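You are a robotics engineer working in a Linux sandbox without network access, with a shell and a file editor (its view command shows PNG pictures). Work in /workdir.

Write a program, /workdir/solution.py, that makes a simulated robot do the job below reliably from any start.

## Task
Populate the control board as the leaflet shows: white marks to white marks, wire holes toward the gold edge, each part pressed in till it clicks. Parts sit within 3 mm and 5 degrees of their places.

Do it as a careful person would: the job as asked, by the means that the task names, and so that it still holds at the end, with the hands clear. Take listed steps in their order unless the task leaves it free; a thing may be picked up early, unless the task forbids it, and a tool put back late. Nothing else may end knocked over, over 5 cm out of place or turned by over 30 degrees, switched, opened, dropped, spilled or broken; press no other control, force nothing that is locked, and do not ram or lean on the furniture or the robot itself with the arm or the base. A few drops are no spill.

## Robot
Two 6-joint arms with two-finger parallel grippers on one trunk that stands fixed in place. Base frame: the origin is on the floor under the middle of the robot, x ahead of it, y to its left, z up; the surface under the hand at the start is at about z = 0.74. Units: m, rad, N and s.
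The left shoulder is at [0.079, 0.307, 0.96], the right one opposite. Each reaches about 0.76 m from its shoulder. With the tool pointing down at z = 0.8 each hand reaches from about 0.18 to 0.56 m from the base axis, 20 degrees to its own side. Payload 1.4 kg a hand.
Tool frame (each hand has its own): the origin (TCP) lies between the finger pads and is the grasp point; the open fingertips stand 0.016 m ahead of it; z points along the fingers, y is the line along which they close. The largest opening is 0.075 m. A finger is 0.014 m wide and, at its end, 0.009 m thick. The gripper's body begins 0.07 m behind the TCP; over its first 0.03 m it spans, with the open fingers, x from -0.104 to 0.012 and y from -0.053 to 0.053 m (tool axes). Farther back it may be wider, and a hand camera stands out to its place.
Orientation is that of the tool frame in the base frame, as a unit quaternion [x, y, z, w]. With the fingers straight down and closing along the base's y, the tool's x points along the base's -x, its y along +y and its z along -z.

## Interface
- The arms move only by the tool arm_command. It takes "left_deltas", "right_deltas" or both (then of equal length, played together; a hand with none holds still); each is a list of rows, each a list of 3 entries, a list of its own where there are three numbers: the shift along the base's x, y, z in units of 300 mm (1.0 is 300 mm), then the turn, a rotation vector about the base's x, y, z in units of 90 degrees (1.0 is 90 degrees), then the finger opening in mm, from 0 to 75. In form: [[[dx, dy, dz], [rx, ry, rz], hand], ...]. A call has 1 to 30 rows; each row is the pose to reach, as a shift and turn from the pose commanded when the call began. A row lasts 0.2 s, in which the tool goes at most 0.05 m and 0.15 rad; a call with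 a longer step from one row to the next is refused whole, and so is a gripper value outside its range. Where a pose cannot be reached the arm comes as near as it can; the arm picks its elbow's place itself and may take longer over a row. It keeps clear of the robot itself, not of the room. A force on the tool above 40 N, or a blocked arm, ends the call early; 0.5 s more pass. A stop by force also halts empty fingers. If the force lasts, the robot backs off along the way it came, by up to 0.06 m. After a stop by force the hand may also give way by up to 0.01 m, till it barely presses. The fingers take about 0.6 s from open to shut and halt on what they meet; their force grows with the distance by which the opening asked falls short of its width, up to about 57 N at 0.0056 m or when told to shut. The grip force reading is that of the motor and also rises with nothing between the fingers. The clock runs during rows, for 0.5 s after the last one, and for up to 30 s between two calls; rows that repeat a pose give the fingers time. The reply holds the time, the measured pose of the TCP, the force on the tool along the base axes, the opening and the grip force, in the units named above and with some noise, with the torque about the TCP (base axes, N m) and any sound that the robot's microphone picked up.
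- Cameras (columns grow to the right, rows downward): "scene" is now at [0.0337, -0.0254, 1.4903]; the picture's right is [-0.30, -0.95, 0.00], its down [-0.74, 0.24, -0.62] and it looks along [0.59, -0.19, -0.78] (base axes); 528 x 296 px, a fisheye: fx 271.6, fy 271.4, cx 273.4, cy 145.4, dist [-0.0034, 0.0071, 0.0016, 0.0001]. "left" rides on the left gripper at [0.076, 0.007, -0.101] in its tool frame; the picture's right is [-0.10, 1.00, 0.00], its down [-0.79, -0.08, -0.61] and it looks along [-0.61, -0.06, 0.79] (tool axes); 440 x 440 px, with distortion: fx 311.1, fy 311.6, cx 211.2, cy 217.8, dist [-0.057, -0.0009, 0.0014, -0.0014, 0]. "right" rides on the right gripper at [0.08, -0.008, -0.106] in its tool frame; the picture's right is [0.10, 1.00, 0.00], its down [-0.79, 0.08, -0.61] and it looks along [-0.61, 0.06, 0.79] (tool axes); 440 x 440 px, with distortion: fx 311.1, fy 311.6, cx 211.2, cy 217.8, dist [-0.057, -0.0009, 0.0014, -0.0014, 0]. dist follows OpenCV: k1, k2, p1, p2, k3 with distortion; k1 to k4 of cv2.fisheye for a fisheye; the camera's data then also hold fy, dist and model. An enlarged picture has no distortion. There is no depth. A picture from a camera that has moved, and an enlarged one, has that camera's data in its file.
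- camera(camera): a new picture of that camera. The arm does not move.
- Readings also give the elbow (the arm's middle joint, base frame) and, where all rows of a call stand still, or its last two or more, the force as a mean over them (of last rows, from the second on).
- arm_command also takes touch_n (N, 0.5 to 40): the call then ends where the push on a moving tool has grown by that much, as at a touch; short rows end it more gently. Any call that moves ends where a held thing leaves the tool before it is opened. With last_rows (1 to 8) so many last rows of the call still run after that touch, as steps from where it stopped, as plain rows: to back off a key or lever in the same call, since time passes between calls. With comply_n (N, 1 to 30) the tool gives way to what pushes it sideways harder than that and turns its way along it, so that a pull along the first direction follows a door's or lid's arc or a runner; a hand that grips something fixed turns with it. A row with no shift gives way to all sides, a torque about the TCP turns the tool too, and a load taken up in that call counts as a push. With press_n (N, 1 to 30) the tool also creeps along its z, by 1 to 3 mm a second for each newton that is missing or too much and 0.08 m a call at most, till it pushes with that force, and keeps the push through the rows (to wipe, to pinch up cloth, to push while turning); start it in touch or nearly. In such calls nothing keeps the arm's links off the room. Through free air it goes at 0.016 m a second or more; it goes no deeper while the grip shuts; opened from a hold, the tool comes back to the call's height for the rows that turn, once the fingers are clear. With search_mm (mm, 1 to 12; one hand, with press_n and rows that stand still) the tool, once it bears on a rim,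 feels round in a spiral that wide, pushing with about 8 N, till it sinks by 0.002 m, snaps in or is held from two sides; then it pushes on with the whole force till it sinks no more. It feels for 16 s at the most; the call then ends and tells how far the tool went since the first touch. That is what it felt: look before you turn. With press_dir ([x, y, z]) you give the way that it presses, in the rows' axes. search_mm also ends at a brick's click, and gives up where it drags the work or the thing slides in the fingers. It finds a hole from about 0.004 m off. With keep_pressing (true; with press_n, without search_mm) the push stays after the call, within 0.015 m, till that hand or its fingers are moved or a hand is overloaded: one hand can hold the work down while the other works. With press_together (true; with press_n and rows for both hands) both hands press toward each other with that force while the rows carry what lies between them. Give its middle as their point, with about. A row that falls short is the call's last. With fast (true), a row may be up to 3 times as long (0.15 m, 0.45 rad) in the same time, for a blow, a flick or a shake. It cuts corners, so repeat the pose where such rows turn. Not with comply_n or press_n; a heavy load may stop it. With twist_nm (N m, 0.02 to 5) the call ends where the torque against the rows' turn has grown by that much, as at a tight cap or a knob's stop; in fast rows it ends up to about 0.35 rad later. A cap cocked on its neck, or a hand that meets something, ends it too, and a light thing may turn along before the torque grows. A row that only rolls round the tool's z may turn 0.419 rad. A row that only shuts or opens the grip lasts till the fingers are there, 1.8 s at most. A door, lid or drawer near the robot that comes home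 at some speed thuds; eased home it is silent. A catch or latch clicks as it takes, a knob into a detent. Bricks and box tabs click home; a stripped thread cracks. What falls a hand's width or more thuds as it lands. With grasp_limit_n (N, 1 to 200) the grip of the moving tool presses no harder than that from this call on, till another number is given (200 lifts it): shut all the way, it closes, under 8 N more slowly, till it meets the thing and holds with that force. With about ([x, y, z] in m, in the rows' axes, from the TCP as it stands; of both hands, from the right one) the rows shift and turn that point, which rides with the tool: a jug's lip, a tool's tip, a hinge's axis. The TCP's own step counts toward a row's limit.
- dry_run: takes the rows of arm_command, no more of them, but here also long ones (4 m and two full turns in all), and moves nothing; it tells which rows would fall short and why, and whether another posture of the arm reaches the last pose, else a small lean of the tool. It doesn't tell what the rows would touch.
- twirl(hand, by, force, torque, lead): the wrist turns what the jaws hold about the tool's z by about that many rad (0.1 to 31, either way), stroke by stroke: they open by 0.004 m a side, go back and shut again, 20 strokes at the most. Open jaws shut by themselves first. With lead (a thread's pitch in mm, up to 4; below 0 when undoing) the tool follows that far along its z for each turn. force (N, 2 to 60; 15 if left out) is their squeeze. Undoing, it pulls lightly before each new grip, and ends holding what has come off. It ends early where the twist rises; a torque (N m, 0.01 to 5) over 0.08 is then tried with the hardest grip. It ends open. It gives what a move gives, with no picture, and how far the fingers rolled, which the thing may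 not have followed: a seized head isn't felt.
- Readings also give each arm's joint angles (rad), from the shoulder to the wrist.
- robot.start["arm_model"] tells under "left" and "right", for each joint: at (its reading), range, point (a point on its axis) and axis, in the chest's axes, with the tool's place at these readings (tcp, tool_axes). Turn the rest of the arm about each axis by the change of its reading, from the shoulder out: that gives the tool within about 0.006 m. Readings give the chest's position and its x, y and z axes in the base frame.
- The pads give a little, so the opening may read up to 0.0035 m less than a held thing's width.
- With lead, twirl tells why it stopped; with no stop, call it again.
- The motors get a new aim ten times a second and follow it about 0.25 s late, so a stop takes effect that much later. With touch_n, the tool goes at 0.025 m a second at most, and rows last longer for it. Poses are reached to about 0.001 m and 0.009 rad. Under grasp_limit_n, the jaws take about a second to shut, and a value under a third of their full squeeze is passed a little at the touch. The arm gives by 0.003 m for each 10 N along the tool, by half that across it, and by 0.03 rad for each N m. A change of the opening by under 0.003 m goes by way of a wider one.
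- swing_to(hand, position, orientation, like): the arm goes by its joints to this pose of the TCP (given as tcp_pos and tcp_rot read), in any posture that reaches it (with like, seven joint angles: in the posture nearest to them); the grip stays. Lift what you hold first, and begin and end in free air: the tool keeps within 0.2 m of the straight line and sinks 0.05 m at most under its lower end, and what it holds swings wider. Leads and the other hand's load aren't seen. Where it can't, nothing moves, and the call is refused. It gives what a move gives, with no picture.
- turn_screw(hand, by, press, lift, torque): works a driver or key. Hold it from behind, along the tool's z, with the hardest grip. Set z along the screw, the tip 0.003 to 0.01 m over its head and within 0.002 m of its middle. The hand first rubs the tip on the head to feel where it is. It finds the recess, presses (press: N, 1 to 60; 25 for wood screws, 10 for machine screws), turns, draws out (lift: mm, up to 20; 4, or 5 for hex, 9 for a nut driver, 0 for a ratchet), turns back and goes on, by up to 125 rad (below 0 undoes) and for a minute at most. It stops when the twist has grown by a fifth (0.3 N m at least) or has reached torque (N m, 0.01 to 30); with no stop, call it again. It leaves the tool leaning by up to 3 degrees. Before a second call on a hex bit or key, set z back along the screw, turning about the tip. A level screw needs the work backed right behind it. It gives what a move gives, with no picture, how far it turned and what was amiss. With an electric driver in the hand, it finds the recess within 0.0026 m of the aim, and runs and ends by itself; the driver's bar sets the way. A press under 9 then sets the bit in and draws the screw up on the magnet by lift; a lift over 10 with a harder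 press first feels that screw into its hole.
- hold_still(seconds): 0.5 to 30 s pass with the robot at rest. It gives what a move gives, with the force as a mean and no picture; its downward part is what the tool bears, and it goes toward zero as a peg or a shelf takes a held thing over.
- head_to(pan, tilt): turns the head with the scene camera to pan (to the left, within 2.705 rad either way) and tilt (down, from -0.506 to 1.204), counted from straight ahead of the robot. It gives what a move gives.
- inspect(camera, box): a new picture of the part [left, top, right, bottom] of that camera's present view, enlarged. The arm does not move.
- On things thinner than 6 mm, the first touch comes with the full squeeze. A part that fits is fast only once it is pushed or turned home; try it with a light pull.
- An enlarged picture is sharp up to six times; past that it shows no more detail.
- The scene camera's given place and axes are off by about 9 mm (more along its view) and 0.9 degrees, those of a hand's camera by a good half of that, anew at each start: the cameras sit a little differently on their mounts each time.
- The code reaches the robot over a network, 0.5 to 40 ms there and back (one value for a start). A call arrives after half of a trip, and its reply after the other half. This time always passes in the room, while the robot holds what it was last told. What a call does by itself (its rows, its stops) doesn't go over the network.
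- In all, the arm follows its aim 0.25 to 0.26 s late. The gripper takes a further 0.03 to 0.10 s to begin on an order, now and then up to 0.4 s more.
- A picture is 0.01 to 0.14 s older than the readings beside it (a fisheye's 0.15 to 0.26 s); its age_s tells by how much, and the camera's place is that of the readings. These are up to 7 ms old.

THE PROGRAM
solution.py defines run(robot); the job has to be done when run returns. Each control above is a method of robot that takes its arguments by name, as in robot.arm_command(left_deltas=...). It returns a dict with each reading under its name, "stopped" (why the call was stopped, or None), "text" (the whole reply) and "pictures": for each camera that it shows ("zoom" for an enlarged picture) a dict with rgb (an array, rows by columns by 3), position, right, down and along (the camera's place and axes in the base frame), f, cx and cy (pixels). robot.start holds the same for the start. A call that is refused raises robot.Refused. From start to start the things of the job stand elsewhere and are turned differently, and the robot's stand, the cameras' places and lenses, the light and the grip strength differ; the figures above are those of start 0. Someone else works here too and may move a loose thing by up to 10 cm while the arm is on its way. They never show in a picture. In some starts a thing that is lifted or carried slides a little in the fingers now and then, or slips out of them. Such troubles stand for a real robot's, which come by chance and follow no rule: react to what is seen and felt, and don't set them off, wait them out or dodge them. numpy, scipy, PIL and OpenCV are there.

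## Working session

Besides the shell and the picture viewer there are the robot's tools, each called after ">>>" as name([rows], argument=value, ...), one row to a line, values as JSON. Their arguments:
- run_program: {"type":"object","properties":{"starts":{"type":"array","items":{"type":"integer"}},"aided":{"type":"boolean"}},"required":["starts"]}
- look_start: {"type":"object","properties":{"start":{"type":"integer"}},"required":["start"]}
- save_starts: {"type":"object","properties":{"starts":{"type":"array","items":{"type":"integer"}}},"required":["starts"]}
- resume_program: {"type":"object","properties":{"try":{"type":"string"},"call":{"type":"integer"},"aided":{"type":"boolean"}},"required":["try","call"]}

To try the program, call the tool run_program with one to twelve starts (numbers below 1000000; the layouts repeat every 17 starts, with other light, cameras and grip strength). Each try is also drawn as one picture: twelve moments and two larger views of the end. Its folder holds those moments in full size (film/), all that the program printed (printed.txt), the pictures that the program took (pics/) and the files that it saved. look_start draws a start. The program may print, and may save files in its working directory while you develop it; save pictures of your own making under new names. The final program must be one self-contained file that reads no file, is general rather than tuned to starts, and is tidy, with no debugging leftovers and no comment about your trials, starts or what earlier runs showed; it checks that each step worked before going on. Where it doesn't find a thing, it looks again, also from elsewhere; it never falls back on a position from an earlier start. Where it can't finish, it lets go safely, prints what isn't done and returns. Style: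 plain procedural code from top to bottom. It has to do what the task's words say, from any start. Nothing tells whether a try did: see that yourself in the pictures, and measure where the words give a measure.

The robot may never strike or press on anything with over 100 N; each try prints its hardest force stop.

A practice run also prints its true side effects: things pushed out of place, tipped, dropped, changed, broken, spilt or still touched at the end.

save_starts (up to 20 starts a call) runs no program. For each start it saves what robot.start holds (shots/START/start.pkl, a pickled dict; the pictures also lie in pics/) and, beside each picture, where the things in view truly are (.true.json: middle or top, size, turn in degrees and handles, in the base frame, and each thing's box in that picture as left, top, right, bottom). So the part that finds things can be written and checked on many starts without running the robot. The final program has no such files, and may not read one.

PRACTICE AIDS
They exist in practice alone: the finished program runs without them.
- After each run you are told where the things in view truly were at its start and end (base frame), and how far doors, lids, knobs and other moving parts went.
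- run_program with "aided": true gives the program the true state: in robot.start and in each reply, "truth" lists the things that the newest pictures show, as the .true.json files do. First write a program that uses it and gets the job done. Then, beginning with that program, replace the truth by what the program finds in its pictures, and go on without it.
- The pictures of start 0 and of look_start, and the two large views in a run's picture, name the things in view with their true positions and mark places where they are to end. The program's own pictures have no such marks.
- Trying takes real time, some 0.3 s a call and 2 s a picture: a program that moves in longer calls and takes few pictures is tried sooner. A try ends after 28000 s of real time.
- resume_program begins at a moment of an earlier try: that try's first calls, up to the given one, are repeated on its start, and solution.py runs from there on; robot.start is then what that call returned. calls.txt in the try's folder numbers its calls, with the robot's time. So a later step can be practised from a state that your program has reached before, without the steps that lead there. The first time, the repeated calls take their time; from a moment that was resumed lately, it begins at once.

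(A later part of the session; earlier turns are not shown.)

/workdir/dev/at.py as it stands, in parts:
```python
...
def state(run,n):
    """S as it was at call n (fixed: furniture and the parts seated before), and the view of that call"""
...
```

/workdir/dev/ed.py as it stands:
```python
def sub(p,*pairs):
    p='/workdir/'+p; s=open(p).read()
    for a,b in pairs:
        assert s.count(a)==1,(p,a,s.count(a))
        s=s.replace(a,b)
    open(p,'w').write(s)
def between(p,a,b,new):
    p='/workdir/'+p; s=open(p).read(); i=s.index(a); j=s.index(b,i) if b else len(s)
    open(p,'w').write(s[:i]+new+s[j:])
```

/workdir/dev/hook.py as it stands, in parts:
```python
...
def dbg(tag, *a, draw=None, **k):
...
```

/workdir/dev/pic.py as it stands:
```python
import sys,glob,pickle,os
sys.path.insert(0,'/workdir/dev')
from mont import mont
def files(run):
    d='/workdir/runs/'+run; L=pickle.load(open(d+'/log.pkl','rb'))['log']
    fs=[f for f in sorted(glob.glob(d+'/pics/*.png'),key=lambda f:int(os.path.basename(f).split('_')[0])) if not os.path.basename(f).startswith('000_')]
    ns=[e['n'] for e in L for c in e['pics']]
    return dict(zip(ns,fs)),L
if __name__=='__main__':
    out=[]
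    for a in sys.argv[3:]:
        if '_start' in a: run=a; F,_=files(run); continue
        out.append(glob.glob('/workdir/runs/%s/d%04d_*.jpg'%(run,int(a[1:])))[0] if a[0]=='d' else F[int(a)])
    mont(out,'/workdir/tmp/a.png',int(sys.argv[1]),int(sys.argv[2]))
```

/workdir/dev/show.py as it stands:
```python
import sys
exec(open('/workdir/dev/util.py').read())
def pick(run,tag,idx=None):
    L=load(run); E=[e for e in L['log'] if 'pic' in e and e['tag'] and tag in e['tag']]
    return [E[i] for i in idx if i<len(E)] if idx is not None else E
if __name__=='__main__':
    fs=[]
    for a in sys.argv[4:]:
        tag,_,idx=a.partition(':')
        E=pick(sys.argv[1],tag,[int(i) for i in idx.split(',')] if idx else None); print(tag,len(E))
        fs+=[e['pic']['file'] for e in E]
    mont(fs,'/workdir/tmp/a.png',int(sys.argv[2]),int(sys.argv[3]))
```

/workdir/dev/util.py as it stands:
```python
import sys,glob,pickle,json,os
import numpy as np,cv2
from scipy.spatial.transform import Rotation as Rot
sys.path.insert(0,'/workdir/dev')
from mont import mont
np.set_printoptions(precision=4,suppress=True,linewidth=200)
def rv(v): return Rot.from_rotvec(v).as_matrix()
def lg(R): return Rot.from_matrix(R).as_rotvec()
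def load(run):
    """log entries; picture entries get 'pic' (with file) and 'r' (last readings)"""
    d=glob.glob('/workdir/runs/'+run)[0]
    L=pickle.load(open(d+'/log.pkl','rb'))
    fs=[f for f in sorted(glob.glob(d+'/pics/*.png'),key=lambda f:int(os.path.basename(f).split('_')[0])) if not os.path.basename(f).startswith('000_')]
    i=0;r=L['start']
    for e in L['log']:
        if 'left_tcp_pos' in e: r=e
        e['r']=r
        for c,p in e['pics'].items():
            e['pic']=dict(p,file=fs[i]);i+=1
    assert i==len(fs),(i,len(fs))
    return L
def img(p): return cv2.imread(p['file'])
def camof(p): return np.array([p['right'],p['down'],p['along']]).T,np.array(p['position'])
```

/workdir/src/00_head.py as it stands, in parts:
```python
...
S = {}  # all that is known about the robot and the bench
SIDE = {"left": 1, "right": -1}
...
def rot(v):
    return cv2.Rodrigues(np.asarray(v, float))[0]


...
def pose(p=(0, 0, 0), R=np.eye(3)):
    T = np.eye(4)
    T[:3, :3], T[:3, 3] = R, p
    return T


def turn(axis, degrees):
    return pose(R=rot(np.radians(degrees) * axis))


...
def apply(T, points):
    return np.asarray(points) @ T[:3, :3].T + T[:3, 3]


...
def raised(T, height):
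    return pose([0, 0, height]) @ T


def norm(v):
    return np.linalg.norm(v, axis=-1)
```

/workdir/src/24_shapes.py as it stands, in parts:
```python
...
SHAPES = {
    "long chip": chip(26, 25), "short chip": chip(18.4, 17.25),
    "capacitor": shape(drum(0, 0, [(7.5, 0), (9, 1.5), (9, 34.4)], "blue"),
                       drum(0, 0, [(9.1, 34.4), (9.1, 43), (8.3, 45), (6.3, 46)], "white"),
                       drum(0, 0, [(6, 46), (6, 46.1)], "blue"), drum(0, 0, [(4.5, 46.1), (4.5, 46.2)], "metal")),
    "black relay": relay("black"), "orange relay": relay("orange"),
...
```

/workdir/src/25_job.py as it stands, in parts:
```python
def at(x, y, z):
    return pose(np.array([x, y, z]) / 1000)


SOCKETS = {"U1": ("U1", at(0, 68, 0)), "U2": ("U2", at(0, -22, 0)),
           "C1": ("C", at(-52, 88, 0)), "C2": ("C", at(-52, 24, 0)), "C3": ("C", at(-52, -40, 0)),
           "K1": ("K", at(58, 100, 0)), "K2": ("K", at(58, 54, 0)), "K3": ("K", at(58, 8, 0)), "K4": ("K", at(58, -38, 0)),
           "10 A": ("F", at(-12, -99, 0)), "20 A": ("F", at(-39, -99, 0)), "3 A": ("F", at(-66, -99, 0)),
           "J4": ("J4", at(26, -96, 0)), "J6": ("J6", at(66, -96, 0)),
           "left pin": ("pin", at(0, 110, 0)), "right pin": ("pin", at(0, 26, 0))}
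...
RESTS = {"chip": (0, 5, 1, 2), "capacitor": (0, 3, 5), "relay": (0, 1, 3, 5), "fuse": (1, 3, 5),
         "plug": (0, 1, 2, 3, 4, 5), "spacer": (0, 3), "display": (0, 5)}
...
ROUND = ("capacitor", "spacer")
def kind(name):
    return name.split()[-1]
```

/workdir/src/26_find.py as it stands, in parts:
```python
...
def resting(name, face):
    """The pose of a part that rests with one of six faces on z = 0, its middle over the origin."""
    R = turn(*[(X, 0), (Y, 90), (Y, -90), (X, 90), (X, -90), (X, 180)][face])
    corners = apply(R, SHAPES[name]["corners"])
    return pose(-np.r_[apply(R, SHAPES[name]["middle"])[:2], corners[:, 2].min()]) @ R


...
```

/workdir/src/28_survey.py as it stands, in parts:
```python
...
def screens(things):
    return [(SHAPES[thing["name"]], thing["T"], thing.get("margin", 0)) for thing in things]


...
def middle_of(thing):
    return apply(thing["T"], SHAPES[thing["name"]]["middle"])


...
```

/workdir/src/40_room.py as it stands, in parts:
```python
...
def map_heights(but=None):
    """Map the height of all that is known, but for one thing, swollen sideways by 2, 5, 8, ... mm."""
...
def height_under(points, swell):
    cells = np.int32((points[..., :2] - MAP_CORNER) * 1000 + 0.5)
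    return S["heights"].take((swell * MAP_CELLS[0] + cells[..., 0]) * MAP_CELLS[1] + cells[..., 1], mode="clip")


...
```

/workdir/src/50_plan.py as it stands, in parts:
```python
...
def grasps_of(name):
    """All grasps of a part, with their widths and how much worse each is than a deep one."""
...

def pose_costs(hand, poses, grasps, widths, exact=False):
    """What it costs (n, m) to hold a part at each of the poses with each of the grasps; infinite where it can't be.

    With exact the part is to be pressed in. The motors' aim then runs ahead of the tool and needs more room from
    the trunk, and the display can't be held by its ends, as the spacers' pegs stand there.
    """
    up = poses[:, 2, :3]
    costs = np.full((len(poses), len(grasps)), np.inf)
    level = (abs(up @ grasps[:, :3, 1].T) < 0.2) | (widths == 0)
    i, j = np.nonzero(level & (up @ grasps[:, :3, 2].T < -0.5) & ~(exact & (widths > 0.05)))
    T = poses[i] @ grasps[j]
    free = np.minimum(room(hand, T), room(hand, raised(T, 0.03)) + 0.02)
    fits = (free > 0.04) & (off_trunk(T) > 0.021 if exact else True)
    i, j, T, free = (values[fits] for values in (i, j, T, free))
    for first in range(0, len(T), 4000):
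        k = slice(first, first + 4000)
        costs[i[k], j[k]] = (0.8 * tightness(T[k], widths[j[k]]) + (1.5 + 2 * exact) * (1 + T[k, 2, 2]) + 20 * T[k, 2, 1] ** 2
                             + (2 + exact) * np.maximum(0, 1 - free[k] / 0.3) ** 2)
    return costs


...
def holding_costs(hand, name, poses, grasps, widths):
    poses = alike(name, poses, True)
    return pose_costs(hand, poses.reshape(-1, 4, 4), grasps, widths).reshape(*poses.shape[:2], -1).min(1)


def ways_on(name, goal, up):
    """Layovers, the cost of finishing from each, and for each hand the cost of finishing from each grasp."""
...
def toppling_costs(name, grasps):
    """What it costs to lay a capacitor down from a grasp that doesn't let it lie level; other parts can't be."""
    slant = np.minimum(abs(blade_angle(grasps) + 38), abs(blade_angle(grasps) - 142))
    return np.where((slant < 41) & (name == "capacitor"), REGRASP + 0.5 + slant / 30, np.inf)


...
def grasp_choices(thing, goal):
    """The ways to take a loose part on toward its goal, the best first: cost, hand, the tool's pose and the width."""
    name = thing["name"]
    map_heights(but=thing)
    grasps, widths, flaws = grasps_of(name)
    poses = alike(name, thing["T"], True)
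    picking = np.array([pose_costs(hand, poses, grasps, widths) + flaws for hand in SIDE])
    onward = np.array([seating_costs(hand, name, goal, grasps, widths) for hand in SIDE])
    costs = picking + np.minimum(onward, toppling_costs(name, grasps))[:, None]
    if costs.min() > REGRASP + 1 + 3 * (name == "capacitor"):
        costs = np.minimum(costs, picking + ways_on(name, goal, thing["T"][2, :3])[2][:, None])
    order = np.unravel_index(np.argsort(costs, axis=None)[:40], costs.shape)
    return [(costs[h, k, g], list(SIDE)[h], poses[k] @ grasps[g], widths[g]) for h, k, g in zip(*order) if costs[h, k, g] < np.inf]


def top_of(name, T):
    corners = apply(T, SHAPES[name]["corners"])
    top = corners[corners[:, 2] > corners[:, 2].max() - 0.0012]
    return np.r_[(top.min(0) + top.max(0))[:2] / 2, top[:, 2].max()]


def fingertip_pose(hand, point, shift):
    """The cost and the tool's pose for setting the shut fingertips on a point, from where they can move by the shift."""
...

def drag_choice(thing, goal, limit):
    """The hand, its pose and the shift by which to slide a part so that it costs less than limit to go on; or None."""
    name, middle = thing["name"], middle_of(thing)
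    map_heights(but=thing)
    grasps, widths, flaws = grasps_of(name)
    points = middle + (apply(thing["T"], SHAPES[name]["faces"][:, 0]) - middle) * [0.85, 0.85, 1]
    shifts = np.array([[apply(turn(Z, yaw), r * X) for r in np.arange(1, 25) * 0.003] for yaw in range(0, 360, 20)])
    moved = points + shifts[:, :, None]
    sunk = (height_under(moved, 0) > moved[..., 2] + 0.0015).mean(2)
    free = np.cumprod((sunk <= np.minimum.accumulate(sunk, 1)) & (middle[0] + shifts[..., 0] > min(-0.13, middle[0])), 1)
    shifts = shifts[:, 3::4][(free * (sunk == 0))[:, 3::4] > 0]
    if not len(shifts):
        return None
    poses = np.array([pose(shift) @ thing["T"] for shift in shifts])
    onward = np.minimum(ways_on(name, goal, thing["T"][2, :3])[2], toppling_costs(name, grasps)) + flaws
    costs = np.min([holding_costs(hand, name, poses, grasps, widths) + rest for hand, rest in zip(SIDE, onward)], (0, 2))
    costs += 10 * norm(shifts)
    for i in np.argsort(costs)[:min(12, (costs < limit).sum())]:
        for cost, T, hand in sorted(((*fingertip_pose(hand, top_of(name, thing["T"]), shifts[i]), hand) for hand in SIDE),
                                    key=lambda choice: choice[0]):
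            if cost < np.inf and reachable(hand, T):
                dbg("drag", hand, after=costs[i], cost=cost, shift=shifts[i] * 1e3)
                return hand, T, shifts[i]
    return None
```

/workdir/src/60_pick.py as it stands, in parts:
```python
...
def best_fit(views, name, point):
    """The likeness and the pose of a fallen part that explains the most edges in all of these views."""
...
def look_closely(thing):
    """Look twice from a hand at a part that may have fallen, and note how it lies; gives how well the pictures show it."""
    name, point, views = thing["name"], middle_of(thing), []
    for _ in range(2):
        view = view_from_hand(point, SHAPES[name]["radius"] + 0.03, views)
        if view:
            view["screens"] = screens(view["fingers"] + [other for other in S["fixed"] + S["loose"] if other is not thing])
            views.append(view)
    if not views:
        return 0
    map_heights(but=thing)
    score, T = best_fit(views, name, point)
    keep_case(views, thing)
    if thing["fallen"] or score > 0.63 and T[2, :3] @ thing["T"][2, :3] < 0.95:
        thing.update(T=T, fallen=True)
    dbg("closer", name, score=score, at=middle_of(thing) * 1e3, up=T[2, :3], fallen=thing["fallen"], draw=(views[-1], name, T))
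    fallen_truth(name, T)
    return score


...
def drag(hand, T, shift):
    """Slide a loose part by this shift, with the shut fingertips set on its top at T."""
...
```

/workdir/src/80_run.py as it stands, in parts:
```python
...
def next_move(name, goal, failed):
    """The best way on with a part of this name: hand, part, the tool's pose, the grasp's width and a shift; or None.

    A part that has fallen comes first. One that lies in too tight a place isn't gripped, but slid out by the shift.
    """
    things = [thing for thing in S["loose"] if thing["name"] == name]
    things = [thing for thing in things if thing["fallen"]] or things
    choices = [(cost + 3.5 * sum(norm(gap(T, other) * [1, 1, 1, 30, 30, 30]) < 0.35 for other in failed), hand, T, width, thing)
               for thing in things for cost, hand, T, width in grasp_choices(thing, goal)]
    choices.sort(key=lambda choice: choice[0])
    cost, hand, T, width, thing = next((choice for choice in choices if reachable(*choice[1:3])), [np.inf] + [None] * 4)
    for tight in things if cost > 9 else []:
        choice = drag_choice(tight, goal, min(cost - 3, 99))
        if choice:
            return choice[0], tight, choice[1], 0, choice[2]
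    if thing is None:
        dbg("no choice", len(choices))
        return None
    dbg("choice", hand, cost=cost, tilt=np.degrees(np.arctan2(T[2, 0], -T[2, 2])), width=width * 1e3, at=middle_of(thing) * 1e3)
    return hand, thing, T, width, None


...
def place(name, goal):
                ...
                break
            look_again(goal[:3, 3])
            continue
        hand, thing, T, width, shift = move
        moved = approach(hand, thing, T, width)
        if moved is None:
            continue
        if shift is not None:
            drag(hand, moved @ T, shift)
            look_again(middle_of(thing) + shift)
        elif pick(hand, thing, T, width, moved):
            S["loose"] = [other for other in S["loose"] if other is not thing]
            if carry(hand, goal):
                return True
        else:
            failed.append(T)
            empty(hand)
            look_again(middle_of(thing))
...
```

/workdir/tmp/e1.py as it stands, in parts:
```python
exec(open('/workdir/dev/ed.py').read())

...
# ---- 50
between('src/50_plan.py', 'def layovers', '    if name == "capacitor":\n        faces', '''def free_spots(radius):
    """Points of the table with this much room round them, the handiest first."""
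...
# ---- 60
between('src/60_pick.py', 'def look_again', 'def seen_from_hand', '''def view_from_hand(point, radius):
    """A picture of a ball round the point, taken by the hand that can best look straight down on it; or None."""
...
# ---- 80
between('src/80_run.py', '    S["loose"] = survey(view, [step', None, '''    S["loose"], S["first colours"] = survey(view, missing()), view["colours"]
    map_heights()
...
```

```bash
cd /workdir; cat src/70_seat.py src/24_shapes.py src/25_job.py
```

```text
# ---------------------------------------------------------------- seating a part

def entry_height(name):
    """How far over its seat a part is clear of its socket."""
    return 0.0145 if name == "capacitor" else 0.0055 if kind(name) in ("chip", "relay") else 0.0075


def seating_pose(hand, goal):
    """The goal as it suits the held part best, or None if it can't be seated from this grasp."""
    held = S[hand]["held"]
    poses = alike(held["name"], goal, False)
    if held["name"] in ROUND:
        twist = np.degrees(np.arctan2(held["grasp"][1, 1], held["grasp"][0, 1]))
        poses = poses @ turn(Z, -twist)
    leans = (0, 3, -3, 6, -6) if kind(held["name"]) == "fuse" else (0,)
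    for lenience, lean in itertools.product((0, 0.002, 0.004), leans):
        tried = poses @ at(0, 0, 5) @ turn(Y, lean) @ at(0, 0, -5)
        costs = pose_costs(hand, raised(tried, lenience), held["grasp"][None], np.array([held["width"]]), True)[:, 0]
        if costs.min() < np.inf:
            return tried[costs.argmin()]
    return None


def pivot(hand, end):
    """Swing a fuse in the fingers till its blades stand at this angle: grip it lightly and wipe them on a wall."""
    held = S[hand]["held"]
    hinge, start = apply(inv(held["grasp"]), FUSE_TOP), blade_angle(held["grasp"])
    path, way, force = wipe(hand, start, end, hinge), np.sign(end - start), 1.5
    dbg("pivot", start=start, end=end, hinge=hinge * 1e3, ok=path is not None and np.degrees(np.arctan2(path[0][2, 0], -path[0][2, 2])), x=path is not None and apply(path[0], hinge) * 1e3)
    if path is None or not travel(hand, raised(path[0], 0.035)) or not holds(hand):
        return
    dbg("board", ok=sight_near(hand, path[0][:3, 3] * 0.7))
    glide(hand, pose([-way * 0.004, 0, 0.01]) @ path[0])
    set_fingers(hand, 0, grasp_limit_n=1)
    settle(hand, pose(-way * 0.004 * X) @ path[0], 0.0015, 0.001, 3)
    marks = way * path[:, 0, 3]
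    for _ in range(30):
        place = way * tool(hand)[0, 3]
        if place > marks[-1] + 0.0005 or force > 16 or not holds(hand):
            break
        step = np.clip(marks[-1] + 0.001 - place, 0.0012, 0.002)
        T = pose([way * (place + step), path[0][1, 3], np.interp(place - 0.001, marks, path[:, 2, 3])], path[0][:3, :3])
        push(hand, T, way * X, apply(T, hinge) - 0.015 * Z, force * way * X)
        force = max(0, force + 400 * (place + step - way * tool(hand)[0, 3]))
        dbg("   wipe", force=force, miss=gap(T, tool(hand))[3:] * 1e3, past=(way * tool(hand)[0, 3] - marks[-1]) * 1e3, felt=np.array(S["now"][hand + "_ft_force"]))
    ease(hand)
    glide(hand, pose([-way * 0.006, 0, 0.002]) @ tool(hand))
    set_fingers(hand, 0, grasp_limit_n=200)
    rise(hand, 0.02)
    held.update(grasp=held["grasp"] @ pose(hinge) @ turn(Y, start - end) @ pose(0.001 * Z - hinge), spreads=(0.2, 0.0015, 0.0015))
    if holds(hand):
        measure_grasp(hand)
        dbg("pivoted", angle=blade_angle(held["grasp"]), tool=np.degrees(np.arctan2(tool(hand)[2, 0], -tool(hand)[2, 2])), hinge=apply(inv(held["grasp"]), FUSE_TOP) * 1e3)
        truth_check(hand, np.eye(4))


def line_up(hand, goal):
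    """Set the held part on the mouth of its socket; gives the tool's pose for the seated part, or None."""
    held = S[hand]["held"]
    entry, middle = entry_height(held["name"]), apply(goal, SHAPES[held["name"]]["middle"])
    if not holds(hand) or not sight_near(hand, middle):
        return None
    measure_grasp(hand)
    truth_check(hand, goal)
    place = seating_pose(hand, goal)
    if place is None:
        return None
    T = place @ held["grasp"]
    for tolerance in np.linspace(0.0009, 0.0015, 7):
        settle(hand, raised(T, entry + 0.003), 0.001, 0.0015, 3)
        glide(hand, raised(T, entry - 0.003), 0.004, free=False)
        miss = apply(held_pose(hand), SHAPES[held["name"]]["middle"]) - middle
        if abs(miss[:2]).max() < tolerance + 0.0006:
            dbg("board", ok=sight_board(hand, middle * [0.8, 0.8, 0], 0.06))
            miss = apply(held_pose(hand), SHAPES[held["name"]]["middle"]) - middle
        dbg("entered", miss=miss * 1e3, tilt=np.degrees(np.arctan2(T[2, 0], -T[2, 2])))
        if abs(miss[:2]).max() < tolerance or miss[2] < entry - 0.0025:
            truth_check(hand, goal)
            break
    return T if holds(hand) else None


def clicked():
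    return S["clicks"] > 0


def press(hand, T, point, depth, most):
    """Push straight down at the point, ever harder, while the tool sinks by this depth to T or till something clicks."""
    for force in range(5, most + 1, 7):
        height = tool(hand)[2, 3] - T[2, 3]
        if clicked() or force > 12 and height > 0.6 * depth:
            break
        pushed = push(hand, raised(T, max(0, height - 0.003)), -Z, point, -force * Z)
        dbg("pressed", force=force, miss=gap(T, tool(hand)) * 1e3, felt=np.array(S["now"][hand + "_ft_force"]))
        if not pushed:
            break
    ease(hand)
    dbg("eased", miss=gap(T, tool(hand)) * 1e3, felt=np.array(S["now"][hand + "_ft_force"]))


def caught(hand):
    """Whether the held part sticks in its socket. It is tried sideways, as a pull would lift the whole board."""
    T, places = tool(hand), []
    for shift in (0.005, -0.005, 0):
        glide(hand, pose([shift, shift, 0]) @ T, 0.008, free=False)
        places.append(tool(hand)[:2, 3])
    dbg("wiggle", travel=norm(places[0] - places[1]) * 1e3)
    return norm(places[0] - places[1]) < 0.0055


def insert(hand, goal):
    """Try to put the held part into its socket; tells whether it went in, though it may not have clicked."""
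    held = S[hand]["held"]
    entry, middle = entry_height(held["name"]), apply(goal, SHAPES[held["name"]]["middle"])
    most = 19 if kind(held["name"]) in ("relay", "plug") else 12
    travel(hand, raised(goal @ held["grasp"], entry + 0.008))
    for x, y in ((0, 0), (0, 0), (1.5, 0), (-1.5, 0), (0, 1.5), (0, -1.5)):
        T = line_up(hand, at(x, y, 0) @ goal)
        if T is None:
            break
        press(hand, T, middle, entry, most)
        if clicked():
            return True
        if caught(hand):
            press(hand, T, middle, 1, most)
            return True
        truth_check(hand, goal)
        rise(hand, 0.01)
    return False


def stands_in_socket(hand, name, goal):
    """Whether the hand's camera shows the part in its socket, or upright on the socket's mouth."""
    body = SHAPES[name]
    middle = apply(goal, body["middle"])
    if not sight_near(hand, middle):
        return False
    view = dict(zoom(hand, middle, body["radius"] + 0.015), table=S[hand]["table"])
    view["screens"] = screens(view["fingers"] + S["fixed"])
    score, T = locate(view, name, middle, 0.004, [raised(goal, 0.002)], np.diag([0.04, 0.04, 0.03, 0.001, 0.001, 0.002]) ** 2)
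    miss = apply(T, body["middle"]) - middle
    dbg("stands", score=score, miss=miss * 1e3, turned=norm(gap(goal, T)[:3]) * 1e3, draw=(view, name, T))
    return score > 0.55 and norm(miss[:2]) < 0.004 and norm(gap(goal, T)[:3]) < 0.2


def press_home(hand, name, goal):
    """Press on a part that stands in its socket with the shut fingertips, till it clicks; tells whether it did."""
    top = top_of(name, goal)
    cost, T = fingertip_pose(hand, top, 0 * Z)
    if cost == np.inf:
        hand = OTHER[hand]
        cost, T = fingertip_pose(hand, top, 0 * Z)
        park(OTHER[hand])
    for _ in range(3):
        set_fingers(hand, 40)
        if clicked() or cost == np.inf or not travel(hand, raised(T, 0.03)) or not stands_in_socket(hand, name, goal):
            break
        dbg("thumb", cost=cost, tilt=np.degrees(np.arctan2(T[2, 0], -T[2, 2])))
        set_fingers(hand, 0, grasp_limit_n=200)
        settle(hand, raised(T, 0.01), 0.001, 0.0015, 3)
        glide(hand, raised(T, 0.001), 0.004, free=False)
        press(hand, T, top, 1, 26)
        rise(hand, 0.03)
    return clicked()


def seat(hand, goal):
    """Try to seat the held part; tells whether it clicked. If not, the hand may still hold it."""
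    name, S["clicks"] = S[hand]["held"]["name"], 0
    if not insert(hand, goal) and holds(hand):
        return False
    near = norm((held_pose(hand) - goal)[:2, 3]) < 0.01
    let_go(hand)
    rise(hand, 0.035)
    if near and not clicked():
        press_home(hand, name, goal)
    dbg("left", clicked=clicked())
    truth_check(hand, goal, name)
    return clicked()


# ---------------------------------------------------------------- the parts, the board and the fingers (mm)
# A part's origin is the middle of its underside as it sits on the board, with its length along y.

def chip(half, legs):
    return shape(block(both(7.06), both(half), (5.3, 10), "black", 0.4),
                 drum(0, half - 5.5, [(3.2, 10), (3.2, 10.1)], "mark"),
                 *(block((7.45 * s, 8.05 * s), both(legs), (0, 8.3), "any") for s in (1, -1)), by_area=0)


def relay(paint):
    return shape(block(both(10.5), both(14), (5.5, 29.5), paint, 1),
                 *(block((5.6 * s, 6.4 * s), (y - 1.4, y + 1.4), (0, 5.5), "any") for s in (1, -1) for y in (-9, -3, 3, 9)))


def plug(paint, poles):
    half, rows = 2.54 * poles, 5.08 * (np.arange(poles) - (poles - 1) / 2)
    return shape(block(both(7.5), both(half + 1), (7, 22), paint, 1), block(both(5), both(half), (0, 8), paint, 0.6),
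                 *(drum(2, y, [(1.8, 22), (1.8, 22.15)], "metal") for y in rows),
                 *(block((-7.65, -7.5), (y - 1.8, y + 1.8), (11, 17), "black") for y in rows))


def fuse(paint):
    return shape(block(both(2.75), both(9.5), (6.5, 20), paint, 1),
                 *(block(both(0.5), (2.35 * s, 7.45 * s), (0, 6.5), "metal") for s in (1, -1)))


def socket(paint, width, length, slot, reach, height):
    """Two end walls and bars between them, with bevelled slots that span slot in x and twice reach in y."""
    bars = [((slot[1], width), (1.2, 0)), ((-width, -slot[1]), (0, 1.2))] + [(both(slot[0]), (1.2, 1.2))] * (slot[0] > 0)
    return shape(block(both(width), (reach, length), (0, height), paint, 0, (0, 0, 1.2, 0), 1.6),
                 block(both(width), (-length, -reach), (0, height), paint, 0, (0, 0, 0, 1.2), 1.6),
                 *(block(x, both(reach), (0, height), paint, 0, bevel + (0, 0), 1.6) for x, bevel in bars))


def finger(s):
    """The finger on the side s of the tool's y, as it looks when the gripper is shut."""
    tip = [(x, y * s, z) for z, thick, back in ((15.5, 2.4, -6), (-10, 6.5, -30)) for x in (5.7, back) for y in (0, thick)]
    root = [(x, y * s, z) for z, inner, thick, back in ((-10, 0, 6.5, -30), (-52, 2.5, 22, -70), (-62, 3, 23, -95))
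            for x in (5.7, back) for y in (inner, thick)]
    return shape((np.array(tip), "black", 0), (np.array(root), "black", 0))


def bolted(x, y):
    return block((x - 11.5, x + 11.5), (y - 11.5, y + 11.5), (-16, -13), "any"), drum(x, y, [(5, -13), (5, -9)], "any")


TRUNK = np.array([164, 858])  # x and z of the upper front edge of the robot's trunk, in its base frame
SHAPES = {
    "long chip": chip(26, 25), "short chip": chip(18.4, 17.25),
    "capacitor": shape(drum(0, 0, [(7.5, 0), (9, 1.5), (9, 34.4)], "blue"),
                       drum(0, 0, [(9.1, 34.4), (9.1, 43), (8.3, 45), (6.3, 46)], "white"),
                       drum(0, 0, [(6, 46), (6, 46.1)], "blue"), drum(0, 0, [(4.5, 46.1), (4.5, 46.2)], "metal")),
    "black relay": relay("black"), "orange relay": relay("orange"),
    "red fuse": fuse("red"), "yellow fuse": fuse("yellow"), "purple fuse": fuse("purple"),
    "grey plug": plug("grey", 4), "green plug": plug("green", 6),
    "spacer": shape(drum(0, 0, [(6, 0), (6, 8.7)], "white"), drum(0, 0, [(6, 8.7), (6, 21.8)], "white"),
                    drum(0, 0, [(2.5, 21.8), (2.5, 26.8), (1.4, 28.7)], "white")),
    "display": shape(block(both(16), both(50), (0, 1.4), "blue"), block(both(14), both(31), (1.4, 10.6), "black", 0.5),
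                     block(both(9), both(27), (10.6, 10.7), "lime"),
                     *(drum(0, y, [(3, 1.4), (3, 1.5)], "any") for y in both(42))),
    "U1": socket("grey", 11.5, 28.4, (6.67, 8.57), 25.3, 6), "U2": socket("grey", 11.5, 20.8, (6.67, 8.57), 17.7, 6),
    "K": socket("white", 11.1, 14.6, (5.05, 7), 11, 7), "F": socket("black", 5, 11.5, (0, 1), 7.95, 8),
    "J4": socket("grey", 7.95, 13.1, (0, 5.4), 10.57, 8), "J6": socket("green", 7.95, 18.2, (0, 5.4), 15.65, 8),
    "C": shape(block(both(4), both(23.5), (0, 2), "black"),
               block(both(7), (23.5, 27), (0, 16), "black", 0, (0, 0, 1.7, 0), 2.7),
               block(both(7), (-27, -23.5), (0, 16), "white", 0, (0, 0, 0, 1.7), 2.7),
               *(block((9.4 * s, 12 * s), y, (0, 15), "any", 0, (1.7 * (s > 0), 1.7 * (s < 0), 0, 0), 2.3)
                 for s in (1, -1) for y in ((12, 19), (-19, -12)))),
    "pin": shape(drum(0, 0, [(2.5, 0), (2.5, 5.8), (1.4, 7.9)], "any")),
    "finger +": finger(1), "finger -": finger(-1),
    "frame": shape(block(both(86), both(126), (-16, 0), "any"), *bolted(0, 145), *bolted(0, -145),
                   *(block((85.5 * s, 93.5 * s), both(133.5), (-16, 3), "any") for s in (1, -1)),
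                   *(block(both(93.5), (125.5 * s, 133.5 * s), (-16, 3), "any") for s in (1, -1)), grain=5),
    "capacitor rack": shape(block(both(16), both(70), (-16, 0), "black"), *bolted(27, 0), *bolted(-27, 0), grain=3),
    "fuse rack": shape(block(both(13), both(70), (-16, -12), "black"), *bolted(24, 0), *bolted(-24, 0),
                       *(block(both(5), (y - 11.5, y + 11.5), (-12, -4), "black") for y in (-50, 0, 50)), grain=3),
    "leaflet": shape(*(block((x - 3, 160), both(213), (-16, 1.75 * x + 8), "any") for x in range(0, 150, 10)), grain=99),
    "trunk": shape(block((-200, TRUNK[0]), both(428), (500, TRUNK[1]), "any"), grain=999),
}


def at(x, y, z):
    return pose(np.array([x, y, z]) / 1000)


SOCKETS = {"U1": ("U1", at(0, 68, 0)), "U2": ("U2", at(0, -22, 0)),
           "C1": ("C", at(-52, 88, 0)), "C2": ("C", at(-52, 24, 0)), "C3": ("C", at(-52, -40, 0)),
           "K1": ("K", at(58, 100, 0)), "K2": ("K", at(58, 54, 0)), "K3": ("K", at(58, 8, 0)), "K4": ("K", at(58, -38, 0)),
           "10 A": ("F", at(-12, -99, 0)), "20 A": ("F", at(-39, -99, 0)), "3 A": ("F", at(-66, -99, 0)),
           "J4": ("J4", at(26, -96, 0)), "J6": ("J6", at(66, -96, 0)),
           "left pin": ("pin", at(0, 110, 0)), "right pin": ("pin", at(0, 26, 0))}

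# The leaflet's steps: the part, its socket, and its pose in that socket.
LYING = at(0, 23, 11) @ turn(X, 90)
JOB = [("long chip", "U1", at(0, 0, 0.5)), ("short chip", "U2", at(0, 0, 0.5)),
       ("capacitor", "C1", LYING), ("capacitor", "C2", LYING), ("capacitor", "C3", LYING),
       ("black relay", "K1", at(0, 0, 1.5)), ("orange relay", "K2", at(0, 0, 1.5)),
       ("orange relay", "K3", at(0, 0, 1.5)), ("black relay", "K4", at(0, 0, 1.5)),
       ("red fuse", "10 A", at(0, 0, 1)), ("yellow fuse", "20 A", at(0, 0, 1)), ("purple fuse", "3 A", at(0, 0, 1)),
       ("grey plug", "J4", at(0, 0, 0.5)), ("green plug", "J6", at(0, 0, 0.5)),
       ("spacer", "left pin", at(0, 0, 0)), ("spacer", "right pin", at(0, 0, 0)),
       ("display", "right pin", at(0, 42, 21.8))]

# The faces that each kind of part can rest on (see resting), the usual one first.
RESTS = {"chip": (0, 5, 1, 2), "capacitor": (0, 3, 5), "relay": (0, 1, 3, 5), "fuse": (1, 3, 5),
         "plug": (0, 1, 2, 3, 4, 5), "spacer": (0, 3), "display": (0, 5)}
# The least turn about its z (degrees) after which a part looks the same.
SYMMETRY = {"relay": 180, "fuse": 180, "display": 180, "capacitor": 1, "spacer": 1}
ROUND = ("capacitor", "spacer")


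def kind(name):
    return name.split()[-1]
```

```bash
cd /workdir; cat dev/at.py dev/ed.py; ls dev; ls runs/037_start42 | grep -v jpg; python3 dev/r.py 037_start9 387 700 | cut -c1-170 | grep -vE "pressed|eased|board|entered|down" | head -70
```

```text
exec(open('/workdir/dev/vis.py').read())
from pic import files
def dbg(*a,**k):
    k.pop('draw',None); print(*a,{n:(np.round(v,2) if not isinstance(v,(str,list)) else v) for n,v in k.items()})
_C={}
def state(run,n):
    """S as it was at call n (fixed: furniture and the parts seated before), and the view of that call"""
    if run not in _C:
        d=pickle.load(open('/workdir/runs/%s/log.pkl'%run,'rb')); _C.clear(); _C[run]=d,files(run)[0],[l.split() for l in open('/workdir/runs/%s/dbg.txt'%run)]
    d,F,D=_C[run]; L=d['log']; e=L[n-1]
    S.clear(); S.update(pickle.loads(d['S']))
    S['now']=[x for x in L[:n] if 'left_tcp_pos' in x][-1]
    for h in SIDE: S[h].update(e['arms'][h])
    done=sum(1 for l in D if l[1]=='=====' and int(l[0])<n)-1
    goals=[SOCKETS[s][1]@p for _,s,p in JOB[:max(done,0)]]
    S['fixed']=[t for t in S['fixed'] if kind(t['name']) not in RESTS or any(np.allclose(t['T'],g) for g in goals)]
    S['steps']=JOB[max(done,0):]; S['loose']=[]; map_heights()
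    return view_of(run,n)
def view_of(run,n):
    d,F,D=_C[run]; e=d['log'][n-1]
    if n not in F: return None
    cam=e['args']['camera']; p=e['pics'].get('zoom') or e['pics'][cam]
    v={'rgb':np.ascontiguousarray(cv2.imread(F[n])[...,::-1]),'f':p['f'],'c':np.array([p['cx'],p['cy']])}
    if cam=='scene': v['T']=e['scene']
    else: v.update(T=tool(cam)@S[cam]['mount'],fingers=fingers(cam),table=S[cam].get('table'))
    return v
def truth_at(run,n):
    B=np.r_[np.round((-S['base'][:2,3]-[0.34,0.02])/0.05)*0.05+[0.34,0.02],0.756]
    return [dict(t,m=np.array(t['centre'])-B) for t in _C[run][0]['log'][n-1].get('truth',[])]
def events(pattern,tag):
    for d in sorted(glob.glob('/workdir/runs/'+pattern)):
        if os.path.exists(d+'/dbg.txt'):
            for l in open(d+'/dbg.txt'):
                w=l.split()
                if w[1]==tag: yield os.path.basename(d),int(w[0]),l
def sub(p,*pairs):
    p='/workdir/'+p; s=open(p).read()
    for a,b in pairs:
        assert s.count(a)==1,(p,a,s.count(a))
        s=s.replace(a,b)
    open(p,'w').write(s)
def between(p,a,b,new):
    p='/workdir/'+p; s=open(p).read(); i=s.index(a); j=s.index(b,i) if b else len(s)
    open(p,'w').write(s[:i]+new+s[j:])
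an1.py
an2.py
an3.py
at.py
base0.py
bias.py
body1.py
body2.py
cal1.py
cal2.py
cal3.py
cal4.py
col1.py
col2.py
col3.py
ctl1.py
ctl2.py
ctl3.py
ctl4.py
ctl5.py
d.sh
dim1.py
dim2.py
dim3.py
dim4.py
dim5.py
ed.py
exp1.py
exp2.py
exp3.py
exp4.py
exp5.py
exp6.py
exp7.py
exp8.py
exp_common.py
fall1.py
fing1.py
fing2.py
flip1.py
fric1.py
fur1.py
fur2.py
fur3.py
fuse1.py
fuse2.py
fuse3.py
fuse4.py
grasp1.py
grasp2.py
hit1.py
hook.py
kin0.py
l6.py
l7.py
lg.py
loc1.py
loc2.py
map1.py
map2.py
map3.py
mont.py
pic.py
plan1.py
plan2.py
plan3.py
plan4.py
plan5.py
plan6.py
plan7.py
plan8.py
plan9.py
plot.py
press1.py
r.py
show.py
slip1.py
slip2.py
stiff.py
sum.py
surv0.py
sv1.py
sv2.py
trunk.py
trunk2.py
trunk3.py
truths.py
util.py
vis.py
x1.py
x2.py
calls.txt
case0262.pkl
case0295.pkl
case0327.pkl
case0358.pkl
case0390.pkl
case0514.pkl
case0668.pkl
case0685.pkl
case0701.pkl
dbg.txt
film
film.png
log.pkl
pics
printed.txt
solution.py







387 orange relay: pick@388(l c2 t-34 w28) seen0.00 
   403 survey closer(orange re 0.87 [93.1 48.5 -1.3] up[-0. -0.1 1. ]) T([-1.3 -2. -0.5] tilt6) pick@416(l c1 t-34 w28) seen0.00 
   431 survey closer(orange re 0.87 [93.1 48.4 -1.3] up[-0. -0.1 1. ]) T([-1.4 -2. -0.5] tilt6) pick@444(l c1 t-34 w28) seen0.27 
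   459 survey closer(orange re 0.86 [93.1 48.5 -1.3] up[-0. -0.1 1. ]) T([-1.3 -1.8 -0.4] tilt6) pick@472(l c1 t-34 w28) seen0.27 
   487 survey closer(orange re 0.88 [93.1 48.5 -1.3] up[-0. -0.1 1. ]) T([-1.3 -1.9 -0.3] tilt6) pick@500(l c1 t-34 w28) seen0.00 
   515 survey closer(orange re 0.86 [93.1 48.5 -1.3] up[-0. -0.1 1. ]) T([-1.1 -1.7 -0.5] tilt6) pick@528(l c1 t-34 w28) seen0.00 
   ... 5 more
   683 survey closer(orange re 0.87 [93.1 48.4 -1.3] up[0. 0.1 1. ]) T([-1.4 -1.9 -0.5] tilt6) pick@696(l c1 t-34 w28) seen0.28
```

```bash
cd /workdir; cat dev/vis.py | head -30; cat > dev/case.py <<'E'
exec(open('/workdir/dev/at.py').read())
reachable=lambda *a: True
def load_case(run,n):
    state(run,n); c=pickle.load(open('/workdir/runs/%s/case%04d.pkl'%(run,n),'rb'))
    S['fixed'],S['loose']=c['fixed'],c['loose']+[c['thing']]; thing=c['thing']
    f='/workdir/tmp/fit_%s_%d.pkl'%(run,n)
    if not os.path.exists(f):
        for v in c['views']: v['screens']=screens(v['fingers']+c['fixed']+c['loose'])
        map_heights(but=thing)
        pickle.dump(best_fit(c['views'],thing['name'],middle_of(thing)),open(f,'wb'))
    score,T=pickle.load(open(f,'rb')); thing.update(T=T,fallen=True); map_heights()
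    name,s,p=S['steps'][0]
    return c,thing,SOCKETS[s][1]@p
if __name__=='__main__':
  for run,n in (('037_start42',668),('037_start5',846),('037_start40',528),('037_start40',862)):
    c,thing,goal=load_case(run,n); name=thing['name']
    print(run,n,name,middle_of(thing)*1e3,thing['T'][2,:3])
    map_heights(but=thing)
    g,w,f=grasps_of(name)
    print(' picking',[ (pose_costs(h,thing['T'][None],g,w)+f).min() for h in SIDE])
    st,rest,onw=ways_on(name,goal,thing['T'][2,:3])
    for face in RESTS[kind(name)]:
        m=st[:,2,:3]@resting(name,face)[2,:3]>0.99
        print(' face',face,m.sum(),rest[m].min() if m.any() else None)
E
OMP_NUM_THREADS=1 timeout 500 python3 dev/case.py; grep -n "def resting" -A14 src/2*.py
```

```text
exec(open('/workdir/dev/util.py').read())
for f in sorted(glob.glob('/workdir/src/*.py')): exec(compile(open(f).read(),f,'exec'))
from show import pick
def viewof(e,T=None):
    p=e['pic']; return {'rgb':np.ascontiguousarray(img(p)[...,::-1]),'f':p['f'],'c':np.array([p['cx'],p['cy']]),'T':e['note']['T'] if T is None else T}
def draw(v,items,k=2,gain=1.0):
    im=cv2.resize(np.uint8(np.clip(255*(v['rgb'][...,::-1]/255.)**(1/gain),0,255)),None,fx=k,fy=k,interpolation=cv2.INTER_CUBIC)
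    for i,(b,T) in enumerate(items):
        P,n,_=outline(v,b,T)
        for p in project(v,P): cv2.circle(im,tuple(np.int32(((p+0.5)*k-0.5)*16)),16*k//2,[(0,0,255),(255,0,255),(255,255,0)][i%3],-1,cv2.LINE_AA,4)
    return im
def fit_dims(build,p,obs,free,steps=(4,2,2,1,1),doubt=None,verbose=True,sig=1.0):
    """obs: list of [view,T]; build(p)->list of solids. poses are refitted per view under doubt"""
    p=dict(p); p0=dict(p); prior=[o[1] for o in obs]
    for step in steps:
        sol=build(p); b=shape(*sol); V=np.vstack([s[0] for s in sol])
        # barycentric coordinates of the samples on vertex pairs
        E=b['edges'];pts=E[:,0]*1e3;dirs=E[:,1]; own=np.repeat(np.arange(len(sol)),[len(s[0]) for s in sol])
        ij=np.zeros((len(pts),2),int);tt=np.zeros(len(pts))
        cnt=[len(shape(s)['edges']) for s in sol]; eo=np.repeat(np.arange(len(sol)),cnt)
        for n in range(len(pts)):
            idx=np.flatnonzero(own==eo[n]);d=V[idx]-pts[n];s=d@dirs[n];on=norm(d-s[:,None]*dirs[n])<1e-3
            i=idx[on][s[on].argmin()];j=idx[on][s[on].argmax()];ij[n]=i,j;tt[n]=-s[on].min()/(s[on].max()-s[on].min())
        D=[]
        for k in free:
            dV=(np.vstack([s[0] for s in build(dict(p,**{k:p[k]+0.01}))])-V)/0.01*1e-3
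            D.append(dV[ij[:,0]]*(1-tt[:,None])+dV[ij[:,1]]*tt[:,None])
        D=np.stack(D,-1); M=[]
        for v,T in obs:
            P,N,idx=outline(v,b,T)
037_start42 668 black relay [134.5405  28.3803  -5.3577] [-0.9996 -0.0025 -0.0272]
 picking [np.float64(inf), np.float64(inf)]
 face 0 240 3.325605446931955
 face 1 240 5.138754406337851
 face 3 240 7.212357367723679
 face 5 240 9.089716300661193
037_start5 846 purple fuse [  15.7204 -103.6076   10.1108] [-0.4722  0.0225 -0.8812]
 picking [np.float64(inf), np.float64(inf)]
 face 1 240 4.002187087815718
 face 3 240 5.305316665716253
 face 5 240 inf
037_start40 528 red fuse [ -25.0762 -116.4955    4.6508] [-0.9153 -0.2437  0.3206]
 picking [np.float64(inf), np.float64(inf)]
 face 1 240 4.002187087815718
 face 3 0 None
 face 5 0 None
037_start40 862 purple fuse [ 139.3175 -397.9551   -6.092 ] [ 0.0111  0.016  -0.9998]
 picking [np.float64(inf), np.float64(0.002736801289897094)]
 face 1 240 4.104429817245288
 face 3 240 5.677979565087547
 face 5 240 inf
src/26_find.py:90:def resting(name, face):
src/26_find.py-91-    """The pose of a part that rests with one of six faces on z = 0, its middle over the origin."""
src/26_find.py-92-    R = turn(*[(X, 0), (Y, 90), (Y, -90), (X, 90), (X, -90), (X, 180)][face])
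src/26_find.py-93-    corners = apply(R, SHAPES[name]["corners"])
src/26_find.py-94-    return pose(-np.r_[apply(R, SHAPES[name]["middle"])[:2], corners[:, 2].min()]) @ R
src/26_find.py-95-
src/26_find.py-96-
src/26_find.py-97-def locate(view, name, point, reach, poses, doubt):
src/26_find.py-98-    """Look for a part within reach of the line of sight to a point; poses gives its ways to lie, the height included.
src/26_find.py-99-
src/26_find.py-100-    Gives the likeness (up to 1) and the pose of the best fit.
src/26_find.py-101-    """
src/26_find.py-102-    body = SHAPES[name]
src/26_find.py-103-    patch = cut_out(view, point, reach + body["radius"] + 0.008)
src/26_find.py-104-    steps = np.arange(-int(reach / GRAIN / 2), int(reach / GRAIN / 2) + 1) * 2
```

```bash
cd /workdir; cp -r src tmp/src_037; cat > tmp/e.py <<'E'
exec(open('/workdir/dev/ed.py').read())
sub('src/60_pick.py',
('''    if thing["fallen"] or score > 0.63 and T[2, :3] @ thing["T"][2, :3] < 0.95:
''','''    if thing["fallen"] or score > 0.63 and (T[2, :3] @ thing["T"][2, :3] < 0.95 or T[2, 3] > thing["T"][2, 3] + 0.007):
'''))
sub('src/50_plan.py',
('def pose_costs(hand, poses, grasps, widths, exact=False):','def pose_costs(hand, poses, grasps, widths, exact=False, askew=0.2):'),
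('''    level = (abs(up @ grasps[:, :3, 1].T) < 0.2) | (widths == 0)''','''    level = (abs(up @ grasps[:, :3, 1].T) < askew) | (widths == 0)'''),
('''    the trunk, and the display can't be held by its ends, as the spacers' pegs stand there.
''','''    the trunk, and the display can't be held by its ends, as the spacers' pegs stand there. The fingers close along
    a line that is level to within askew (rad).
'''),
('''pose_costs(hand, poses, grasps, widths) + flaws for hand in SIDE])''','''pose_costs(hand, poses, grasps, widths, askew=0.2 + 0.25 * thing["fallen"]) + flaws for hand in SIDE])'''))
between('src/50_plan.py','def drag_choice(',None,'''def settled(name, T):
    """The pose of a part at T once it has slid off what it leans on, resting on z = 0; a fuse topples onto its side."""
    up, middle = T[2, :3] + 1e-6, apply(T, SHAPES[name]["middle"])
    up = T[:3, :3] @ (up * (X if kind(name) == "fuse" else X + Y if name in ROUND and abs(up[2]) < 0.7 else abs(up) == abs(up).max()))
    axis = np.cross(up, Z) + 1e-12
    T = pose(middle, rot(axis / norm(axis) * np.arctan2(norm(axis), up[2]))) @ pose(-middle) @ T
    return raised(T, -apply(T, SHAPES[name]["corners"])[:, 2].min())


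def drag_choice(thing, goal, limit, failed):
    """The hand, its pose and the shift by which to slide a part so that it costs less than limit to go on; or None."""
    name, middle, flat = thing["name"], middle_of(thing), settled(thing["name"], thing["T"])
    map_heights(but=thing)
    grasps, widths, flaws = grasps_of(name)
    inner = lambda T: middle * [0.15, 0.15, 0] + apply(T, SHAPES[name]["faces"][::3, 0]) * [0.85, 0.85, 1]
    shifts = np.array([[apply(turn(Z, yaw), r * X) for r in np.arange(1, 49) * 0.003] for yaw in range(0, 360, 20)])
    moved = inner(thing["T"]) + shifts[:, :, None]
    sunk = np.clip(height_under(moved, 0) - moved[..., 2] - 0.001, 0, 0.01).mean(2)
    climbs = np.maximum.accumulate(sunk - np.minimum.accumulate(sunk, 1), 1)[:, 3::4].ravel()
    shifts = shifts[:, 3::4].reshape(-1, 3)
    floors = height_under(inner(flat) + shifts[:, None], 0)
    fits = (np.ptp(floors, axis=1) < 0.0015) & (middle[0] + shifts[:, 0] > min(-0.13, middle[0])) & (climbs < 0.002)
    if not fits.any():
        return None
    shifts, poses = shifts[fits], np.array([pose(shift + floor * Z) @ flat for shift, floor in zip(shifts[fits], floors[fits, 0])])
    onward = np.minimum(ways_on(name, goal, flat[2, :3])[2], toppling_costs(name, grasps)) + flaws
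    costs = np.min([holding_costs(hand, name, poses, grasps, widths) + rest for hand, rest in zip(SIDE, onward)], (0, 2))
    costs += 20 * norm(shifts) + 15000 * climbs[fits] + 6 * sum(norm(middle + shifts - T[:3, 3]) < 0.025 for T in failed)
    for i in np.argsort(costs)[:min(20, (costs < limit).sum())]:
        for cost, T, hand in sorted(((*fingertip_pose(hand, top_of(name, thing["T"]), shifts[i]), hand) for hand in SIDE),
                                    key=lambda choice: choice[0]):
            if cost < np.inf and reachable(hand, T):
                dbg("drag", hand, after=costs[i], cost=cost, shift=shifts[i] * 1e3, climb=climbs[fits][i] * 1e3)
                return hand, T, shifts[i]
    return None
''')
sub('src/80_run.py',
('drag_choice(tight, goal, min(cost - 3, 99))','drag_choice(tight, goal, min(cost - 3, 99), failed)'),
('''            drag(hand, moved @ T, shift)
''','''            failed.append(pose(middle_of(thing) + shift))
            drag(hand, moved @ T, shift)
'''))
E
python3 tmp/e.py; cat > dev/case2.py <<'E'
import time
__name__='x'
exec(open('/workdir/dev/case.py').read())
for run,n in (('037_start42',668),('037_start5',846),('037_start40',528),('037_start40',862),('037_start5',457),('037_start42',262),('037_start40',825)):
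    c,thing,goal=load_case(run,n); name=thing['name']; t=time.time()
    print('##',run,n,name,np.round(middle_of(thing)*1e3),np.round(thing['T'][2,:3],2))
    m=next_move(name,goal,[]); print('   time %.1f'%(time.time()-t))
E
OMP_NUM_THREADS=1 timeout 550 python3 dev/case2.py; sed -n 1,200p src/10_kin.py | grep -n "def \|lambda" ; grep -n "def \|^[A-Z, ]* =" src/00_head.py
```

```text
## 037_start42 668 black relay [135.  28.  -5.] [-1.   -0.   -0.03]
drag left {'after': np.float64(9.38), 'cost': np.float64(0.52), 'shift': array([-12.  , -20.78,   0.  ]), 'climb': np.float64(0.0)}
   time 8.8
## 037_start5 846 purple fuse [  16. -104.   10.] [-0.47  0.02 -0.88]
drag left {'after': np.float64(5.57), 'cost': np.float64(0.0), 'shift': array([-6.25, 35.45,  0.  ]), 'climb': np.float64(0.0)}
   time 13.5
## 037_start40 528 red fuse [ -25. -116.    5.] [-0.92 -0.24  0.32]
choice left {'cost': np.float64(6.17), 'tilt': np.float64(15.7), 'width': np.float64(19.0), 'at': array([ -25.08, -116.5 ,    4.65])}
   time 4.6
## 037_start40 862 purple fuse [ 139. -398.   -6.] [ 0.01  0.02 -1.  ]
drag right {'after': np.float64(1.48), 'cost': np.float64(0.0), 'shift': array([-12.,   0.,   0.]), 'climb': np.float64(0.0)}
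   time 13.3
## 037_start5 457 red fuse [   7. -107.    3.] [-1.   -0.06  0.03]
drag left {'after': np.float64(6.53), 'cost': np.float64(0.21), 'shift': array([-6.25, 35.45,  0.  ]), 'climb': np.float64(0.05)}
   time 6.7
## 037_start42 262 capacitor [-24.  12.  10.] [0.16 0.98 0.09]
choice left {'cost': np.float64(7.24), 'tilt': np.float64(-40.24), 'width': np.float64(18.0), 'at': array([-23.62,  12.16,   9.85])}
   time 3.1
## 037_start40 825 purple fuse [-82. -83.  10.] [-0.1   0.99  0.1 ]
choice right {'cost': np.float64(6.5), 'tilt': np.float64(0.76), 'width': np.float64(5.5), 'at': array([-81.58, -82.82,  10.44])}
   time 6.6
10:def forward(hand, q):
23:def backward(hand, T):
45:def sag(q):
50:def tool_at(hand, q):
56:def joints_for(hand, T):
63:def as_read(hand, T):
68:def room(hand, T):
75:def joints(hand):
79:def tool(hand):
83:def read_pose(hand):
14:S = {}  # all that is known about the robot and the bench
15:SIDE = {"left": 1, "right": -1}
16:OTHER = {"left": "right", "right": "left"}
17:TABLE = -0.016
18:X, Y, Z = np.eye(3)
23:def rot(v):
27:def rotvec(R):
31:def pose(p=(0, 0, 0), R=np.eye(3)):
32:    T = np.eye(4)
37:def turn(axis, degrees):
41:def inv(T):
45:def apply(T, points):
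49:def nudge(T, d):
54:def gap(A, B):
59:def raised(T, height):
63:def norm(v):
```

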